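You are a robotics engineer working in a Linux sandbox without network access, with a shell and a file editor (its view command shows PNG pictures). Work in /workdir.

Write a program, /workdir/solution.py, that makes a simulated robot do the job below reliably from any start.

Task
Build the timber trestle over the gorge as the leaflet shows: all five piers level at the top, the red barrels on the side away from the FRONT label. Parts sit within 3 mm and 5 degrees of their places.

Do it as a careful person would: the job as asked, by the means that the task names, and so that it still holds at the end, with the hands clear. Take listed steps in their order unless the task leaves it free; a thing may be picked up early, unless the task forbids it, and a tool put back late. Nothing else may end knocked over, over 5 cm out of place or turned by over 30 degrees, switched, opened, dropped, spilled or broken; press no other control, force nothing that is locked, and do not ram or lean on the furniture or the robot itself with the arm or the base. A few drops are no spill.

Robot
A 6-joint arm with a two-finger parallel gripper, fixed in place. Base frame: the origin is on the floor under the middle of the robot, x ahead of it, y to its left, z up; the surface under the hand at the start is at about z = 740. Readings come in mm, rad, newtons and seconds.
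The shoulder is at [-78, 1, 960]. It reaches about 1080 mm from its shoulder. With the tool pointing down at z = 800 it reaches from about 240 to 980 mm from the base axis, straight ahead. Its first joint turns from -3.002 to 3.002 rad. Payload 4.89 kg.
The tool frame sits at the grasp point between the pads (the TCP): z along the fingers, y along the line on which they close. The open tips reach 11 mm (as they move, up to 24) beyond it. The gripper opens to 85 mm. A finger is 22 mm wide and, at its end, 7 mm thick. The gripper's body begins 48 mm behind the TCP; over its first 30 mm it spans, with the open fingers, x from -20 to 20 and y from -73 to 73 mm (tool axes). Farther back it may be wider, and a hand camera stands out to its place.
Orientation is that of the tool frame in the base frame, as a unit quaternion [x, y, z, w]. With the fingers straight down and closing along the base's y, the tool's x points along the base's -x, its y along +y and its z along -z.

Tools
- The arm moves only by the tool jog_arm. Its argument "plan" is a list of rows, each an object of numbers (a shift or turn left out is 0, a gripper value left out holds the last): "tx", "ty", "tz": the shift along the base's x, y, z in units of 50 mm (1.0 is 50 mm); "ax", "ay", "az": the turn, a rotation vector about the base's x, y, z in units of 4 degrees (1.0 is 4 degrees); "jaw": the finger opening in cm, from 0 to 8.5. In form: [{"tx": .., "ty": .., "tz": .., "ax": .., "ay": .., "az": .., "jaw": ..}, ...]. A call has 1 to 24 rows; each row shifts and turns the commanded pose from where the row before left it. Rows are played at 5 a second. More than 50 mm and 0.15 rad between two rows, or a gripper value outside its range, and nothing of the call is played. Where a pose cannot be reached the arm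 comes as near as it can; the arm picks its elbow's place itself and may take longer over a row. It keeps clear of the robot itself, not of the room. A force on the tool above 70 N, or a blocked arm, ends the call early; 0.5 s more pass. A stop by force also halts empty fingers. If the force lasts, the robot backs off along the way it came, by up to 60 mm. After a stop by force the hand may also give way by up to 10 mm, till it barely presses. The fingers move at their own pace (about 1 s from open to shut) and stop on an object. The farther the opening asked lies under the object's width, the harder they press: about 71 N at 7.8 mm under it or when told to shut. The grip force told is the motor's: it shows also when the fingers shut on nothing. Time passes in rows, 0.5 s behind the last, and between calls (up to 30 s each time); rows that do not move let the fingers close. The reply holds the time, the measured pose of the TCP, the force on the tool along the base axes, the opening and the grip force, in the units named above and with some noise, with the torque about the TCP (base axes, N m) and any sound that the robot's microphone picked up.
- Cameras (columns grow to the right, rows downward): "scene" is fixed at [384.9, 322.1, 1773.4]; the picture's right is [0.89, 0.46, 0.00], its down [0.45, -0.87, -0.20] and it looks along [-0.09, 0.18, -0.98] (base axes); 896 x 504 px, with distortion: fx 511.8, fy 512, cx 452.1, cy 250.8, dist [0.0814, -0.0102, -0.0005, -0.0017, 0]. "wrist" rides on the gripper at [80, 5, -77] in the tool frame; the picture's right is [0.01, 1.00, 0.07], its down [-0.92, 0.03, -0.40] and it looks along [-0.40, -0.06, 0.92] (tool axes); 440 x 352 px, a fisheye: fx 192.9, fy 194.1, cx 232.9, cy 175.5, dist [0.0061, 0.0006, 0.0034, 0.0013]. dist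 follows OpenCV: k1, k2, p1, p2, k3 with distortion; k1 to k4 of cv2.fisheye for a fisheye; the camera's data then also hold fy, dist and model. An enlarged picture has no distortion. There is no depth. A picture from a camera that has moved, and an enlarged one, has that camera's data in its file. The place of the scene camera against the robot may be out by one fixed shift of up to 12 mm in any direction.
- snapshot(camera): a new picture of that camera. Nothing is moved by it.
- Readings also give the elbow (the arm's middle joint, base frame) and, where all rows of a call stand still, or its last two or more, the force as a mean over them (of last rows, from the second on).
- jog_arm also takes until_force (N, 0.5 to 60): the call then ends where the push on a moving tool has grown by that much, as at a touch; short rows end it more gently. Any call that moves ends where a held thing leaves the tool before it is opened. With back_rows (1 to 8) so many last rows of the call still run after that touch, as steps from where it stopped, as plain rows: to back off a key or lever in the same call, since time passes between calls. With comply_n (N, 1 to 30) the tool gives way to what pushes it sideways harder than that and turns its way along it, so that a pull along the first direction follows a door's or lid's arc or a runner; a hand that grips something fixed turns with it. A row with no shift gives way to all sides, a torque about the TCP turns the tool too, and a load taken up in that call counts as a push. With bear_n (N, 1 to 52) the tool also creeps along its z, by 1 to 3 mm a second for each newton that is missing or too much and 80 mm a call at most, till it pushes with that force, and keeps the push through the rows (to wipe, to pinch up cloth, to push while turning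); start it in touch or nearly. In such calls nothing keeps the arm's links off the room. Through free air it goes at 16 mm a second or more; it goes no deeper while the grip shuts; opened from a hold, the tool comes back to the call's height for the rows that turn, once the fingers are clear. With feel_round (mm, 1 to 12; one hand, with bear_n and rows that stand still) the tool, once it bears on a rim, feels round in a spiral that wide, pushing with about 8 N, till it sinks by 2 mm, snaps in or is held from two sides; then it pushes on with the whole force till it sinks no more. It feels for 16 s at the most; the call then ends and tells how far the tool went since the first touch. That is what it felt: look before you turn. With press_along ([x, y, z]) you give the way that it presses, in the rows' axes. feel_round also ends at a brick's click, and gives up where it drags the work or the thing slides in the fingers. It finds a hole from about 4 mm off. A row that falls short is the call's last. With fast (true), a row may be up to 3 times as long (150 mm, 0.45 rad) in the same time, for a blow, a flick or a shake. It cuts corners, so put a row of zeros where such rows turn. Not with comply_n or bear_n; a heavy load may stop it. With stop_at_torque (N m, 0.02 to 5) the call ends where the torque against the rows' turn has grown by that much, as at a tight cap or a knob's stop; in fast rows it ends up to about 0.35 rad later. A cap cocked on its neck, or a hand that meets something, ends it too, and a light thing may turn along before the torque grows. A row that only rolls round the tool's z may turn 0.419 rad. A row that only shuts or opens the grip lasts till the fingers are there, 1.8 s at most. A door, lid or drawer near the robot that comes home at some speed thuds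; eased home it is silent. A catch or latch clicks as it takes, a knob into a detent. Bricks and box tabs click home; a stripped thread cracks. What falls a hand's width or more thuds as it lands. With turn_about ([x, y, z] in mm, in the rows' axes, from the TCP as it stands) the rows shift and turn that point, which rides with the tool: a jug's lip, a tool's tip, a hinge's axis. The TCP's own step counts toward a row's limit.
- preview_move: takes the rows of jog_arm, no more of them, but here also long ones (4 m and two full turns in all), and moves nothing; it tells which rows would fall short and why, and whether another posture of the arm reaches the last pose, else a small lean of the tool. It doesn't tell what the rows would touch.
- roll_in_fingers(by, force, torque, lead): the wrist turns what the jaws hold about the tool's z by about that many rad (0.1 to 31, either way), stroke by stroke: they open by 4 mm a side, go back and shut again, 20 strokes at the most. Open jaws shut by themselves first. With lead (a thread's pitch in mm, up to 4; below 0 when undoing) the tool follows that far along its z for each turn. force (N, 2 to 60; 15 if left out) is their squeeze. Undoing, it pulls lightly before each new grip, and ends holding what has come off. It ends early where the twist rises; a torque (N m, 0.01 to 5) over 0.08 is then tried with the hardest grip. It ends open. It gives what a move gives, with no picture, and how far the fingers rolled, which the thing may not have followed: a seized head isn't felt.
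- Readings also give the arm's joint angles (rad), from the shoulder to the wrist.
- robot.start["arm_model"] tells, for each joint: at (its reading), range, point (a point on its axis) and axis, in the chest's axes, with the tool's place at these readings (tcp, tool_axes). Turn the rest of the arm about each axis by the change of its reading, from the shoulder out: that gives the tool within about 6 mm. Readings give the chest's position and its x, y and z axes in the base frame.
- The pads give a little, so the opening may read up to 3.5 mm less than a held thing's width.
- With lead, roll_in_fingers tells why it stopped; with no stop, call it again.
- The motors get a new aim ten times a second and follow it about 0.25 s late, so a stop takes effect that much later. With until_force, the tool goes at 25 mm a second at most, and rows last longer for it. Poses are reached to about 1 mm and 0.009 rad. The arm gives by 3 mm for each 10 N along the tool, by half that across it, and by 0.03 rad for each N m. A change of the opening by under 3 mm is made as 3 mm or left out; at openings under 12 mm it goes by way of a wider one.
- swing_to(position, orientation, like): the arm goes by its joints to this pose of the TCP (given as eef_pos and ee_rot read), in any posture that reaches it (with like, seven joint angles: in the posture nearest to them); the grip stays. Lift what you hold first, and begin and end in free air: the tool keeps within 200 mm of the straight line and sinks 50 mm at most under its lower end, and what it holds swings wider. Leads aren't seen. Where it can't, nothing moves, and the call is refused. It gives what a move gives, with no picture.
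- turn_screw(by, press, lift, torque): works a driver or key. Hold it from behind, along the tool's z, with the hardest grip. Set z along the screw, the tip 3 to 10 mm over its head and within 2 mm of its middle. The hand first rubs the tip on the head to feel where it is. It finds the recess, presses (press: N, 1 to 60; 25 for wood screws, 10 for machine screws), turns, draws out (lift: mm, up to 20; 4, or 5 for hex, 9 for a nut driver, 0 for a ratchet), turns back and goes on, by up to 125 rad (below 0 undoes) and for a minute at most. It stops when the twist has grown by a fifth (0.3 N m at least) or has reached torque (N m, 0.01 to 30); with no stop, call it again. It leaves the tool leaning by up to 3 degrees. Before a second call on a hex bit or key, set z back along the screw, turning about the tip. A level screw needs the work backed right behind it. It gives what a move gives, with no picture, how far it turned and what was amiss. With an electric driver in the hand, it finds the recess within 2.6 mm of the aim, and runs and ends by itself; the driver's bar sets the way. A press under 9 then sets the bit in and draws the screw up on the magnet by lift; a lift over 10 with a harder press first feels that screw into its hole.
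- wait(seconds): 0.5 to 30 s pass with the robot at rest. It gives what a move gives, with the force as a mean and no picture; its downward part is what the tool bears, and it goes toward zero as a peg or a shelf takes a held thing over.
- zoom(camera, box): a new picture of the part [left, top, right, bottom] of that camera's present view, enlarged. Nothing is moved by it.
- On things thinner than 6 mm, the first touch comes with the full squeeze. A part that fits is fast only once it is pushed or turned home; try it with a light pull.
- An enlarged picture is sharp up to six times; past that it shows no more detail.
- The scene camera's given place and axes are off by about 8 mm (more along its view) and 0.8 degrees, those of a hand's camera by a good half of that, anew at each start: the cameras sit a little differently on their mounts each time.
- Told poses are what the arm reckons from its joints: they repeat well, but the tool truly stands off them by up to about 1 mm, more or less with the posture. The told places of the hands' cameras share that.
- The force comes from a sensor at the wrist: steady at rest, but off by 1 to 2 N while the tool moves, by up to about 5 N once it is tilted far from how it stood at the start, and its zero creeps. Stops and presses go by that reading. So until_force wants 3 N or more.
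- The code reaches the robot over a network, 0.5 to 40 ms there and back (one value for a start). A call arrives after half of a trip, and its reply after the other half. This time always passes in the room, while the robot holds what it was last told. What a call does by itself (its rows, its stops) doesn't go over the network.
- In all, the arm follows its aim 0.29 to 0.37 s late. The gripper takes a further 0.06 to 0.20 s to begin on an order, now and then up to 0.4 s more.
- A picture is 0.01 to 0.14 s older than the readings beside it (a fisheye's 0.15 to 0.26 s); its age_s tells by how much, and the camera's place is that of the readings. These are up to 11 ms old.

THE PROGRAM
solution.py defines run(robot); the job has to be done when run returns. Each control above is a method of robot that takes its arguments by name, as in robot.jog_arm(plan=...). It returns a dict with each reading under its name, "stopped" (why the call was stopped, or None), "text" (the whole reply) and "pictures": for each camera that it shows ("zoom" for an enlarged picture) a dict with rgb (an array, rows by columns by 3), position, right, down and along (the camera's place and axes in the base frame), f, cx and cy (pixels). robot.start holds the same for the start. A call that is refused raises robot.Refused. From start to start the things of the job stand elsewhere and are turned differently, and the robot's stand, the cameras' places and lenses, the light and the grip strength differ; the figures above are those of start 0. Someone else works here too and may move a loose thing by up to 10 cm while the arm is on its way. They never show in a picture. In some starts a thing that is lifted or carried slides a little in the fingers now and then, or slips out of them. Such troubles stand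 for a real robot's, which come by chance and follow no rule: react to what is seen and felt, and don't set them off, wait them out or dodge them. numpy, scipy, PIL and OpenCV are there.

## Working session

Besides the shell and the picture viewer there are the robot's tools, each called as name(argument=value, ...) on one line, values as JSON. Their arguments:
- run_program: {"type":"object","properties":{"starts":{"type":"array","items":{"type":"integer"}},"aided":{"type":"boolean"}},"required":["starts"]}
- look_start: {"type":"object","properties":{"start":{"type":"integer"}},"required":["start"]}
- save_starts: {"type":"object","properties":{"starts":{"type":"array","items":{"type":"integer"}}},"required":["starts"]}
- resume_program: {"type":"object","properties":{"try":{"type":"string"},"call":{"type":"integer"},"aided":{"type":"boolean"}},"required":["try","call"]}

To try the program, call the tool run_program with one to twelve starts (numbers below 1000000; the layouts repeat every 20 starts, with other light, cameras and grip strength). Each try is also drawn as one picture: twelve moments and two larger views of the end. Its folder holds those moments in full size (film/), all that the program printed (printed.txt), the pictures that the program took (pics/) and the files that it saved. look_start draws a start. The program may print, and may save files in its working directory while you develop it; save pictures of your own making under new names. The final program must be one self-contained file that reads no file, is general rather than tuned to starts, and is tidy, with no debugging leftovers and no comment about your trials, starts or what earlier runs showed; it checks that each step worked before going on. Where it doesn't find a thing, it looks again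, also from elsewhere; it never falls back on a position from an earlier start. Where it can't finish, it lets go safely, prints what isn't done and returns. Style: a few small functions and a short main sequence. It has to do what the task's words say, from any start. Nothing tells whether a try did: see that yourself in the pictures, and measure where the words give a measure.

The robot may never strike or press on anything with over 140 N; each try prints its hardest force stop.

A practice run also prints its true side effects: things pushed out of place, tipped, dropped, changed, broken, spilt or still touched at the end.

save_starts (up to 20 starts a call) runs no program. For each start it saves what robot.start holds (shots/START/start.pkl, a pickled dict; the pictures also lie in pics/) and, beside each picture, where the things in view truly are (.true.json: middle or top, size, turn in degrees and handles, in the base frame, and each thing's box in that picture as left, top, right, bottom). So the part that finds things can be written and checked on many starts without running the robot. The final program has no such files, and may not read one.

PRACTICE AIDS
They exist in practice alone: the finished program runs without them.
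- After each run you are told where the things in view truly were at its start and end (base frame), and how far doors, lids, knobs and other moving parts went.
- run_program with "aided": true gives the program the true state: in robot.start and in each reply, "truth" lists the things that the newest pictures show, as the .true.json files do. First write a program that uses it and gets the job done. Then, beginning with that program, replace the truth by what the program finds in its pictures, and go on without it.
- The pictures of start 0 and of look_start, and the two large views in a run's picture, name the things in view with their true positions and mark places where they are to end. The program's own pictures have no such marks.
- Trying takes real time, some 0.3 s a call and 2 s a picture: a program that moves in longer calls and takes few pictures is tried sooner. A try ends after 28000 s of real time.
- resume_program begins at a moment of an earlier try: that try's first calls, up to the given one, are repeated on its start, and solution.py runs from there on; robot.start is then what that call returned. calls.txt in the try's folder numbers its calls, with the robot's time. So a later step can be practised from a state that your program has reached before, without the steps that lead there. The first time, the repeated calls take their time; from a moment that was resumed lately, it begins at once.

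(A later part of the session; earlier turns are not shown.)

View /workdir/v/a.png

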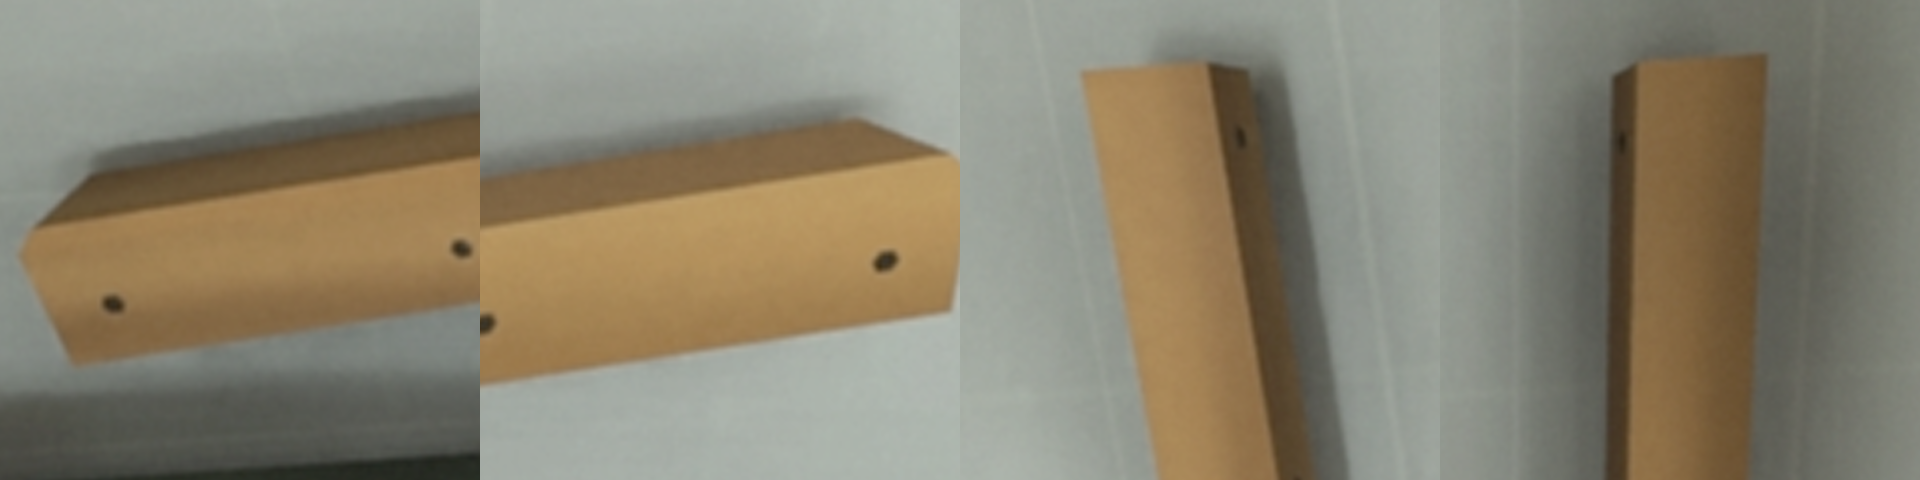

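```bash
cd /workdir && ls && wc -l src/* && cat build.sh opt.sh && cat src/0_dev.py src/1_shapes.py src/2_vision.py
```

```text
P.pkl
P2.pkl
P3.pkl
P4.pkl
base.py
body.py
build.sh
collect.py
crop.py
data
dev.py
e1.py
e2.py
e3.py
e4.py
e5.py
e6.py
ed.py
g1.py
g2.py
g3.py
g3lib.py
g4.py
g5.py
geo.py
lg.sh
mont.py
o1.txt
o2.txt
o3.txt
o4.txt
opt.sh
pics
runs
shots
show.py
sn.py
solution.py
src
src_011
src_014
start0
t1.py
t10.py
t11.py
t12.py
t13.py
t14.py
t15.py
t16.py
t17.py
t2.py
t3.py
t4.py
t5.py
t6.py
t7.py
t8.py
t9.py
v
   18 src/0_dev.py
  250 src/1_shapes.py
  205 src/2_vision.py
  135 src/3_arm.py
   78 src/4_kit.py
  245 src/5_site.py
  144 src/6_plan.py
  213 src/7_work.py
  110 src/8_main.py
 1398 total
#!/bin/bash
cd /workdir
if [ "$1" = final ]; then cat src/[1-9]*.py | grep -v '#DEV' > solution.py; else cat src/[0-9]*.py > solution.py; fi
python3 -c "import ast;ast.parse(open('solution.py').read())" && wc -l solution.py
#!/bin/bash
sed -i "s/^OPT = .*/OPT = dict($1)  #DEV/" /workdir/src/0_dev.py; /workdir/build.sh
import time, pickle  #DEV
T0, NOTES = time.time(), []  #DEV
def pack(views): return [dict(rgb=v.rgb, f=v.f, centre=v.centre, told=v.told, tool=v.screens[0][1], opening=v.opening) for v in views]  #DEV
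def note(tag, views, site, before, seen, text, **more):  #DEV
    NOTES.append(tag); n = len(NOTES); print('  [%d] %s %s' % (n, tag, text))  #DEV
    state = dict(kit=site.kit, scale=site.scale, gorge=site.gorge.pose, loose=[(p.kind.name, p.pose) for p in site.loose], built=[(site.places.index(k), p.pose) for k, p in site.built.items()])  #DEV
    pickle.dump(dict(tag=tag, views=pack(views), trim=views[0].trim if views else None, state=state, kind=seen and seen.kind.name, before=before, seen=seen and seen.pose, **more), open('n%03d.pkl' % n, 'wb'))  #DEV
OPT = dict(drop=[(0,3,4,5,6),(1,2),(7,8),(9,10),(11,12)], tries=5)  #DEV
TROUBLES, DROPS, RNG = [], set(), []  #DEV
def dev_start(robot):  #DEV
    RNG.append(np.random.default_rng(int(robot.start['pictures']['wrist']['rgb'].sum()) // 20000 + OPT.get('seed', 0)))  #DEV
    for group in OPT.get('drop', ()): DROPS.add(int(RNG[0].choice(group)))  #DEV
def dev_drop(arm, site, poses):  #DEV
    if len(site.built) in DROPS:  #DEV
        DROPS.remove(len(site.built)); way = [(k, p) for k in range(1, len(poses)) for p in path(poses[k - 1], poses[k], step=10., swing=99)[1:]]  #DEV
        k, p = way[int(RNG[0].uniform(*OPT.get('when', (.1, 1))) * len(way))]  #DEV
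        arm.go(*poses[:k], p, step=25.); arm.jaws(85); arm.jaws(0)  #DEV
        raise Trouble('practice drop')  #DEV
"""Builds the timber trestle over the gorge.

Every part is found by fitting its shape to the edges in hand-camera pictures. It is measured
again in the fingers, set down under a force limit and checked in its place.
Lengths are in mm; poses are 4x4 matrices. The kit's frame lies on the board under the middle of
the gorge, with x along the bridge and y away from the FRONT label.
"""
from collections import Counter
from dataclasses import dataclass, replace
from functools import cached_property, lru_cache
from itertools import islice, product

import cv2
import numpy as np
from numpy.linalg import inv, norm
from scipy.optimize import linprog
from scipy.spatial import ConvexHull
from scipy.spatial.transform import Rotation


# ---------------------------------------------------------------- poses

def shift(x=0., y=0., z=0.):
    pose = np.eye(4)
    pose[:3, 3] = x, y, z
    return pose


def turn(x=0., y=0., z=0.):
    """The turn by a rotation vector in degrees."""
    pose = np.eye(4)
    pose[:3, :3] = cv2.Rodrigues(np.radians([x, y, z]))[0]
    return pose


def turn_of(pose):
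    return Rotation.from_matrix(pose[:3, :3]).as_rotvec(degrees=True)


def yaw_of(pose):
    return np.degrees(np.arctan2(pose[1, 0] - pose[0, 1], pose[0, 0] + pose[1, 1]))


def tilt_of(pose):
    return np.degrees(np.arctan2(norm(pose[:2, 2]), pose[2, 2]))


def apply(pose, points):
    return np.asarray(points) @ pose[:3, :3].T + pose[:3, 3]


def unit(vectors):
    return vectors / np.maximum(norm(vectors, axis=-1, keepdims=True), 1e-9)


def grid(*axes):
    return np.stack(np.meshgrid(*axes, indexing='ij'), -1).reshape(-1, len(axes)).astype(float)


X, Y, Z = np.eye(3)
DOWN = turn(y=180)
LOG = []  #DEV


# ---------------------------------------------------------------- shapes

class Solid:
    """A union of convex pieces with points along its edges; `plain` pieces only fill space."""

    def __init__(self, pieces, plain=(), scale=1., step=2.):
        self.pieces = [scale * piece for piece in (*pieces, *plain)]
        self.hulls = [ConvexHull(piece) for piece in self.pieces]
        self.shown, self.step = self.hulls[:len(pieces)], step
        planes = [np.unique(hull.equations.round(4), axis=0) for hull in self.hulls]
        self.planes = np.vstack(planes).astype(np.float32)
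        self.faces = [slice(end - len(own), end) for own, end in zip(planes, np.cumsum([len(own) for own in planes]))]
        points = np.vstack(self.pieces)
        self.corners = points[ConvexHull(points).vertices]
        self.middle = (points.min(0) + points.max(0)) / 2
        self.radius = norm(points - self.middle, axis=1).max()

    def heights(self, points):
        return self.planes[:, :3] @ points.T.astype(np.float32) + self.planes[:, 3:]

    def contains(self, points):
        heights = self.heights(points)
        return np.any([heights[faces].max(0) < 0 for faces in self.faces], 0)

    def hides(self, points, eye):
        """Which points have some of the solid between them and the eye."""
        near, far = self.heights(points) + .05, self.heights(eye[None]) + .05
        cut = near / np.where(near == far, 1e-6, near - far)
        enter, leave = cut * (near >= far), 1 + (cut - 1) * (near < far)
        return np.any([enter[faces].max(0, initial=0) < leave[faces].min(0, initial=1) for faces in self.faces], 0)

    @cached_property
    def edges(self):
        """Rows of a point, its edge's direction and the normals of the two faces beside it."""
        rows = []
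        for hull in self.shown:
            for (face, k), other in np.ndenumerate(hull.neighbors):
                left, right = hull.equations[[face, other], :3]
                if face < other and left @ right < .9999:
                    a, b = hull.points[np.delete(hull.simplices[face], k)]
                    count = round(norm(b - a) / self.step)
                    rows += [(a + (b - a) * (i + .5) / count, unit(b - a), left, right) for i in range(count)]
        rows = np.array(rows)
        at, _, left, right = rows.transpose(1, 0, 2)
        covered = np.c_[self.contains(at + .1 * left - .02 * right), self.contains(at + .1 * right - .02 * left)]
        nook = (covered.sum(1) == 1) & self.contains(at + np.where(covered[:, :1], .4 * left + right, left + .4 * right))
        rows[:, 2:][covered] *= -1
        return rows[nook | ~covered.any(1)]

    @cached_property
    def merit(self):
        """How much each edge point counts: more where few run its way, as at the ends of a beam."""
        way = abs(self.edges[:, 1]).argmax(1)
        return np.bincount(way)[way] ** -.6

    @cached_property
    def skin(self):
        """Rows of a point and its normal, spread over the faces."""
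        corners = np.vstack([hull.points[hull.simplices] for hull in self.shown])
        normals = np.vstack([hull.equations[:, :3] for hull in self.shown])
        area = norm(np.cross(corners[:, 1] - corners[:, 0], corners[:, 2] - corners[:, 0]), axis=1)
        random = np.random.default_rng(0)
        pick = random.choice(len(area), max(500, int(area.sum() / 30)), p=area / area.sum())
        at = np.einsum('ij,ijk->ik', random.dirichlet(np.ones(3), len(pick)), corners[pick])
        return np.stack([at, normals[pick]], 1)[~self.contains(at + .1 * normals[pick])]

    @cached_property
    def points(self):
        return np.vstack([self.corners, self.edges[:, 0], self.skin[:, 0]])


def box(x, y, z):
    """A box from three ranges; a single number is half of a centred range."""
    return grid(*[(-side, side) if np.isscalar(side) else side for side in (x, y, z)])


def prism(xs, outline):
    return np.array([(x, y, z) for x in xs for y, z in outline], float)


def lathe(profile, sides):
    angles = np.arange(sides) * 2 * np.pi / sides
    return np.array([(r * np.cos(a), r * np.sin(a), z) for a in angles for r, z in profile])


def frame(x, width, length, profile):
    """Four mitred walls; the profile lists (inset, height)."""
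    sides = [[(x + s * (width - d), e * (length - d), z) for d, z in profile for e in (-1, 1)] for s in (-1, 1)]
    ends = [[(x + e * (width - d), s * (length - d), z) for d, z in profile for e in (-1, 1)] for s in (-1, 1)]
    return list(np.array(sides + ends))


def lugs(xs, z):
    """The three blocks that make the stringers' two notches."""
    return [prism(xs, [(a, z), (b, z), (a, z + 1.7), (b, z + 1.7), (a + 1.6, z + 4.6), (b - 1.6, z + 4.6)])
            for a, b in ((-27.1, -21.4), (-10.6, 10.6), (21.4, 27.1))]


# The kit at its nominal size. A pier's rank runs from 0 (shortest) to 4 (tallest).
SOCKET_X = (-112, 112, -56, 56, 0)
HOLDER_X = (305, -365, -305, 245, -245)
KEY_X, BANK_Z, CAP_Z, PIN_Y = 168, 66, 98, 47
BOARD = box(400, (-214.5, 95.5), (-9, 0))


def pier_height(rank):
    return 40 + 12 * rank


def pier_shape(rank):
    top, spread, platform = pier_height(rank), 1.68 * rank, rank in (2, 3)
    pieces = [box(4, (-36, 56 if platform else 36), (top - 6.7, top)), box(4.55, 41.7 + spread, (0, 10))]
    for side in (-1, 1):
        for high, low in ((27, 34.7 + spread), (11, 11)):
            post = [(side * y + d, z) for y, z in ((high, top - 6.7), (low, 10)) for d in (-3.2, 3.2)]
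            pieces.append(prism((-3.2, 3.2), post))
        ends = np.array([(-side * 30, top - 9.9), (side * (36.6 + spread), 13.7)])
        across = unit(ends[1] - ends[0])[::-1] * (1.8, -1.8)
        pieces.append(prism((side * 3.2, side * 4.4), [*(ends + across), *(ends - across)]))
    if platform:
        pieces += [box(10, (35, 59), (top, top + 3)), lathe([(2.2, 3), (2.2, 8.5), (1.2, 9.7)], 10) + (0, PIN_Y, top)]
    return pieces + lugs((-4, 4), top), []


def abutment_shape():
    wall = np.vstack([box((-13, -6), 29, (31.6, 45.5)), box((-13, -8), 29, (48.5,))])
    return [box(13, 29, (0, 31.6)), wall] + lugs((-1, 11), 32), [box(12.5, 28.5, (31, 32))]


def stringer_shape():
    return [prism((-173, 173), [(-5, 12), (5, 12), (-5, 1), (5, 1), (-4, 0), (4, 0)])], []


def deck_shape():
    ties = [box((x - 2.5, x + 2.5), 28.5, (5, 9.3)) for x in np.linspace(-84, 84, 19)]
    guards = [box(86.5, (side * 24.5, side * 28.5), (9.3, 12.8)) for side in (-1, 1)]
    rails = [box(86.4, (side * 15.9, side * 17.9), (9.3, 13.3)) for side in (-1, 1)]
    return ties + guards + rails + [box(78, 10.5, (0, 5))], [box(84, 26, (5.4, 5.7))]


def barrel_shape():
    return [lathe([(6.4, 0), (7.15, 4), (7.15, 15), (6.4, 19)], 20)], []


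def gorge_shape():
    pieces, ground = [box(200, 57.8, (0, 11))], [(-153, BANK_Z), (153, BANK_Z)]
    for rank, x in enumerate(SOCKET_X):
        floor = CAP_Z - pier_height(rank)
        profile = [(0, floor), (0, floor + 9), (1.9, floor + 9), (3.3, floor + 7.5), (3.3, floor)]
        pieces += frame(x, 8, 45.2 + 1.68 * rank, profile)
        ground += [(x - 9, floor + 2), (x + 9, floor + 2)]
    for side in (-1, 1):
        key = np.vstack([box(4, 14, (0, 5)), box(2.8, 12.8, (6.3,))]) + (side * KEY_X, 0, BANK_Z)
        pieces += [key, box((side * 153.3, side * 198.7), 56.5, (11, BANK_Z + .2))]
    ground.sort()
    slopes = [np.vstack([box((x,), 56.5, (0, z)) for x, z in pair]) for pair in zip(ground, ground[1:])]
    return pieces, slopes


def holders_shape():
    profile = [(0, 0), (0, 8), (3, 8), (3, 0)]
    return [wall for rank, x in enumerate(HOLDER_X) for wall in frame(x, 9, 46.3 + 1.68 * rank, profile)], []


def tip_reach(opening):
    """How far the finger tips lie beyond the TCP."""
    return np.sqrt(57 ** 2 - (opening / 2 - 6) ** 2) - 32.8


@lru_cache(None)
def hand_solid(opening):
    """The gripper and its cameras in the tool frame, for a whole number of mm between the pads."""
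    y, z = opening / 2, tip_reach(opening)
    knuckle = box(19.5, (y + 1, y + 31), (z - 56, z - 39))
    finger = [box(11, (y, y + 7), (z - 39, z)), box(8, (y + 7, y + 15), (z - 39, z - 6)),
              np.vstack([knuckle, box(19.5, (6, 68), (-98, -82))])]
    body = [box(20, 38, (-95, -48)), lathe([(44, -85), (44, -150)], 8), lathe([(55, -150), (55, -260)], 8)]
    cameras = [np.vstack([box((66, 104), (-10, 20), (-108, -69)), box((35,), 8, (-135, -115))]),
               box((-72, -30), 20, (-128, -82))]
    return Solid(finger + [piece * (1, -1, 1) for piece in finger] + body + cameras, step=3.)


@lru_cache(None)
def hand_screen(opening):
    """The pieces of the hand that stand in its own camera's view."""
    return Solid(hand_solid(opening).pieces[:7])


# ---------------------------------------------------------------- seeing

def sample(image, pixels):
    pixels = pixels.astype(np.float32)
    return cv2.remap(image, pixels[..., 0], pixels[..., 1], cv2.INTER_LINEAR, borderMode=cv2.BORDER_REPLICATE)


def edge_tensor(rgb):
    """Each pixel's gradient products xx, xy and yy."""
    image = cv2.GaussianBlur(np.sqrt(rgb.astype(np.float32) + 8), (0, 0), .6)
    gx, gy = cv2.Scharr(image, -1, 1, 0) / 32, cv2.Scharr(image, -1, 0, 1) / 32
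    return cv2.GaussianBlur(np.stack([(gx * gx).sum(2), (gx * gy).sum(2), (gy * gy).sum(2)], -1), (0, 0), .7)


def edge_energy(tensor, tx, ty):
    """The squared strength of edges that run along the unit direction (tx, ty)."""
    along = tensor[..., 0] * tx * tx + 2 * tensor[..., 1] * tx * ty + tensor[..., 2] * ty * ty
    return np.maximum(tensor[..., 0] + tensor[..., 2] - 6 * along, 0)


class View:
    """An undistorted picture. `trim` is the camera's true pose in the frame of its told one."""

    def __init__(self, picture, trim=np.eye(4), screens=()):
        self.rgb, self.f, self.trim, self.screens = picture['rgb'], picture['f'], trim, list(screens)
        self.centre = np.array([picture['cx'], picture['cy']]) - .5
        axes = np.transpose([picture['right'], picture['down'], picture['along']])
        self.told = shift(*picture['position']) @ turn(*turn_of(axes))
        self.tensor = edge_tensor(self.rgb)
        self.noise = .04 + 6 * np.percentile(self.tensor[..., 0] + self.tensor[..., 2], 30)
        self.tensor /= self.noise

    @property
    def pose(self):
        return self.told @ self.trim

    @property
    def eye(self):
        return self.pose[:3, 3]

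    def unhidden(self, screens=()):
        """The mask of the pixels that show none of the (solid, pose) screens."""
        mask = np.ones(self.rgb.shape[:2], np.uint8)
        for solid, pose in (*self.screens, *screens):
            for piece in solid.pieces:
                outline = self.project(apply(pose, piece)).clip(-2e4, 2e4).round().astype(np.int32)
                cv2.fillConvexPoly(mask, cv2.convexHull(outline), 0)
        return mask

    def unexplained(self, bodies):
        """The mask of the pixels that show neither the hand nor an edge of the (solid, pose) bodies."""
        mask = self.unhidden()
        for solid, pose in bodies:
            rows = solid.edges[self.outline(solid, pose, bodies)]
            strokes = self.project(apply(pose, rows[:, :1] + [[-2], [2]] * rows[:, 1:2]))
            cv2.polylines(mask, list(strokes.round().astype(np.int32)), False, 0)
        return mask

    @cached_property
    def tints(self):
        """Each pixel's log(red / green) and log(green / blue)."""
        return -np.diff(np.log(cv2.blur(self.rgb, (3, 3)) + np.float32(5)))

    def project(self, points):
        local = apply(inv(self.pose), points)
        return local[..., :2] / np.maximum(local[..., 2:], 1) * self.f + self.centre

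    def frames(self, points):
        pixels = self.project(points)
        return ((pixels > 2) & (pixels < np.array(self.rgb.shape[1::-1]) - 3)).all(-1)

    def sees(self, points, screens=(), among=True):
        """Which points are in the picture and behind none of the (solid, pose) screens."""
        seen, eye = self.frames(points) & among, self.eye
        rays = unit(points - eye)
        for solid, pose in (*self.screens, *screens) if seen.any() else ():
            middle = apply(pose, solid.middle) - eye
            near = seen & (middle @ middle - (rays @ middle) ** 2 < solid.radius ** 2)
            if near.any():
                seen[near] = ~solid.hides(apply(inv(pose), points[near]), apply(inv(pose), eye))
        return seen

    def outline(self, solid, pose, screens):
        """The numbers of the solid's edge points that should show in the picture."""
        at = apply(pose, solid.edges[:, 0])
        index = np.flatnonzero(self.frames(at))
        sight = unit(apply(inv(pose), self.eye) - solid.edges[index, 0])
        along, left, right = np.einsum('ijk,ik->ji', solid.edges[index, 1:], sight)
        sharp = (solid.edges[index, 2] * solid.edges[index, 3]).sum(1) < .75
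        index = index[((left * right < 0) | (left > 0) & (right > 0) & sharp) & (abs(along) < .96)]
        index = index[::len(index) // 700 + 1]
        return index[self.sees(at[index], [(solid, pose), *screens])]

    def on_level(self, pixels, z):
        rays = np.c_[(pixels - self.centre) / self.f, np.ones(len(pixels))] @ self.pose[:3, :3].T
        return self.eye + rays * ((z - self.eye[2]) / rays[:, 2:])


def edges_near(view, at, along, normal, blur):
    """For each edge point: its tolerance, and the offsets along its normal and the strengths of the
    picture's edges near it."""
    pixels = view.project(at)
    across, tangent = view.project(at + normal) - pixels, unit(view.project(at + .1 * along) - pixels)
    pixel = 1 / np.median(norm(across, axis=1))
    blur, step = np.maximum(blur, pixel), .7 * pixel
    reach = int(3.5 * blur.max() / step) + 1
    offsets = step * np.arange(-reach, reach + 1)
    tensor = sample(view.tensor, pixels[:, None] + offsets[:, None] * across[:, None])
    energy = edge_energy(tensor, tangent[:, :1], tangent[:, 1:])
    before, here, after = energy[:, :-2], energy[:, 1:-1], energy[:, 2:]
    strength = ((here > before) & (here >= after)) * here / (here + 1)
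    offset = offsets[1:-1] + step * np.clip((before - after) / np.minimum(before - 2 * here + after, -1e-9), -1, 1) / 2
    best = np.argpartition(-strength * np.exp(-(offset / blur[:, None]) ** 2 / 8), 5, axis=1)[:, :5]
    return blur, np.take_along_axis(offset, best, 1), np.take_along_axis(strength, best, 1)


def fit(solid, pose, views, spread, blurs=(3, 2, 1.2, .7, .4), screens=(), axes=np.eye(4)):
    """Moves a solid onto the pictures' edges; gives its pose and the share of its edges found, each
    counted by how much the pose hangs on it.

    `spread` is how far it may be off: three shifts and three turns (degrees) along `axes`, and
    optionally its size (per cent) and six more for the camera's trim, which is changed in place."""
    if not views:
        return pose, 0.
    spread, trim = np.array(spread, float), views[0].trim.copy()
    count, state = len(spread), np.zeros(13)
    pivot = shift(*apply(pose, solid.middle)) @ turn(*turn_of(axes))
    start, corners = inv(pivot) @ pose, np.inf
    for blur in blurs:
        if abs(apply(pose, solid.corners) - corners).max() > 1.5:
            outlines, corners = [view.outline(solid, pose, screens) for view in views], apply(pose, solid.corners)
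        rows = []
        for view, index in zip(views, outlines):
            if len(index):
                at, along = apply(pose, solid.edges[index, 0]), unit(solid.edges[index, 1] @ pose[:3, :3].T)
                normal, lever, camera = unit(np.cross(at - view.eye, along)), at - apply(pose, solid.middle), view.pose[:3, :3]
                slopes = np.c_[normal @ pivot[:3, :3], np.radians(np.cross(lever, normal)) @ pivot[:3, :3],
                               (lever * normal).sum(1) / 100,
                               -normal @ camera, -np.radians(np.cross(at - view.eye, normal)) @ camera][:, :count]
                doubt = np.minimum(norm(slopes * spread, axis=1), blur)
                rows.append((slopes, *edges_near(view, at, along, normal, doubt)))
        if sum(len(row[0]) for row in rows) < 12:
            return pose, 0.
        slopes, width, offset, strength = map(np.concatenate, zip(*rows))
        change = np.zeros(count)
        for _ in range(10):
            odds = strength * np.exp(-((offset - (slopes @ change)[:, None]) / width[:, None]) ** 2 / 2)
            weight = min(.3, 3 / len(slopes) ** .5) / width ** 2 / (odds.sum(1) + .3)
            change = np.linalg.solve(slopes.T * (weight * odds.sum(1)) @ slopes + np.diag(spread ** -2),
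                                     slopes.T @ (weight * (odds * offset).sum(1)) - state[:count] / spread ** 2)
        state[:count] += change
        pose = pivot @ shift(*state[:3]) @ turn(*state[3:6]) @ np.diag([1 + state[6] / 100] * 3 + [1]) @ start
        views[0].trim[:] = trim @ shift(*state[7:10]) @ turn(*state[10:])
    leverage = (slopes @ inv(slopes.T @ slopes + np.diag(spread ** -2)) * slopes).sum(1)
    return pose, np.average(odds.max(1), weights=leverage)


class EdgeMap:
    """The edges in the pictures of some stations, by direction, laid out on the level planes of a frame."""

    def __init__(self, stations, frame, low, high, cell, mask=View.unhidden):
        self.frame, self.cell, self.mask, self.layers = frame @ shift(*low), cell, mask, {}
        self.size = tuple((np.subtract(high, low) / cell).astype(int).tolist())
        self.stations = [(apply(inv(self.frame), views[0].eye), self.ground_edges(views)) for views in stations]

    def ground_edges(self, views):
        fine, angles = (2 * self.size[0], 2 * self.size[1]), np.arange(12) * np.pi / 12
        ground, square = np.zeros((12, *self.size[::-1]), np.float32), grid((4, 400), (4, 400))
        for view in views:
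            spots = apply(inv(self.frame), view.on_level(square, self.frame[2, 3]))[:, :2] / self.cell * 2 + .5
            warp = cv2.getPerspectiveTransform(square.astype(np.float32), spots.astype(np.float32))
            tensor = edge_tensor(cv2.warpPerspective(view.rgb, warp, fine, borderMode=cv2.BORDER_REPLICATE)) / view.noise
            tensor *= cv2.erode(cv2.warpPerspective(self.mask(view), warp, fine), np.ones((5, 5)))[..., None]
            for edges, angle in zip(ground, angles):
                energy = edge_energy(tensor, float(np.cos(angle)), float(np.sin(angle)))
                strength = cv2.GaussianBlur(cv2.dilate(energy / (energy + 1), None), (0, 0), 1)
                np.maximum(edges, cv2.resize(strength, self.size, interpolation=cv2.INTER_AREA), out=edges)
        return [edges - .5 * cv2.blur(edges, (11, 11)) for edges in ground]

    def layer(self, z, direction):
        if (z, direction) not in self.layers:
            warps = [np.c_[(1 - z / eye[2]) * np.eye(2), eye[:2] / self.cell * z / eye[2] + 120] for eye, _ in self.stations]
            self.layers[z, direction] = np.mean([cv2.warpAffine(ground[direction], warp, np.add(self.size, 240))
                                                 for warp, (_, ground) in zip(warps, self.stations)], 0)
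        return self.layers[z, direction]

    def search(self, solid, rest, yaws, count):
        """The best few (score, pose) of a solid that lies in the pose `rest`, turned within `yaws`."""
        at, along = apply(rest, solid.edges[:, 0]), solid.edges[:, 1] @ rest[:3, :3].T
        on_top = (abs(along[:, 2]) < .62) & ~solid.hides(solid.edges[:, 0], apply(inv(rest), (3, 2, 3000)))
        pick = np.searchsorted(np.cumsum(solid.merit * on_top), np.arange(.5, 90) / 90 * (solid.merit @ on_top))
        at, slant = at[pick], np.degrees(np.arctan2(along[pick, 1], along[pick, 0]))
        heights, (width, height) = (3 * (at[:, 2] / 3).round()).tolist(), self.size
        best, best_yaw = np.zeros((2, height, width), np.float32)
        for yaw in np.arange(*yaws, np.degrees(1.5 * self.cell / norm(at[:, :2], axis=1).max())):
            cells = ((apply(turn(z=yaw), at)[:, :2] / self.cell).round().astype(int) + 120).tolist()
            total = np.zeros_like(best)
            for (x, y), z, direction in zip(cells, heights, ((slant + yaw) / 15).round().astype(int) % 12):
                total += self.layer(z, direction)[y:y + height, x:x + width]
            best_yaw[total > best], best = yaw, np.maximum(best, total)
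        peaks = np.argwhere((best == cv2.dilate(best, np.ones((9, 9)))) & (best > 0))
        return [(best[y, x] / len(at), self.frame @ shift(x * self.cell, y * self.cell) @ turn(z=best_yaw[y, x]) @ rest)
                for y, x in sorted(peaks, key=lambda peak: -best[tuple(peak)])[:count]]
```

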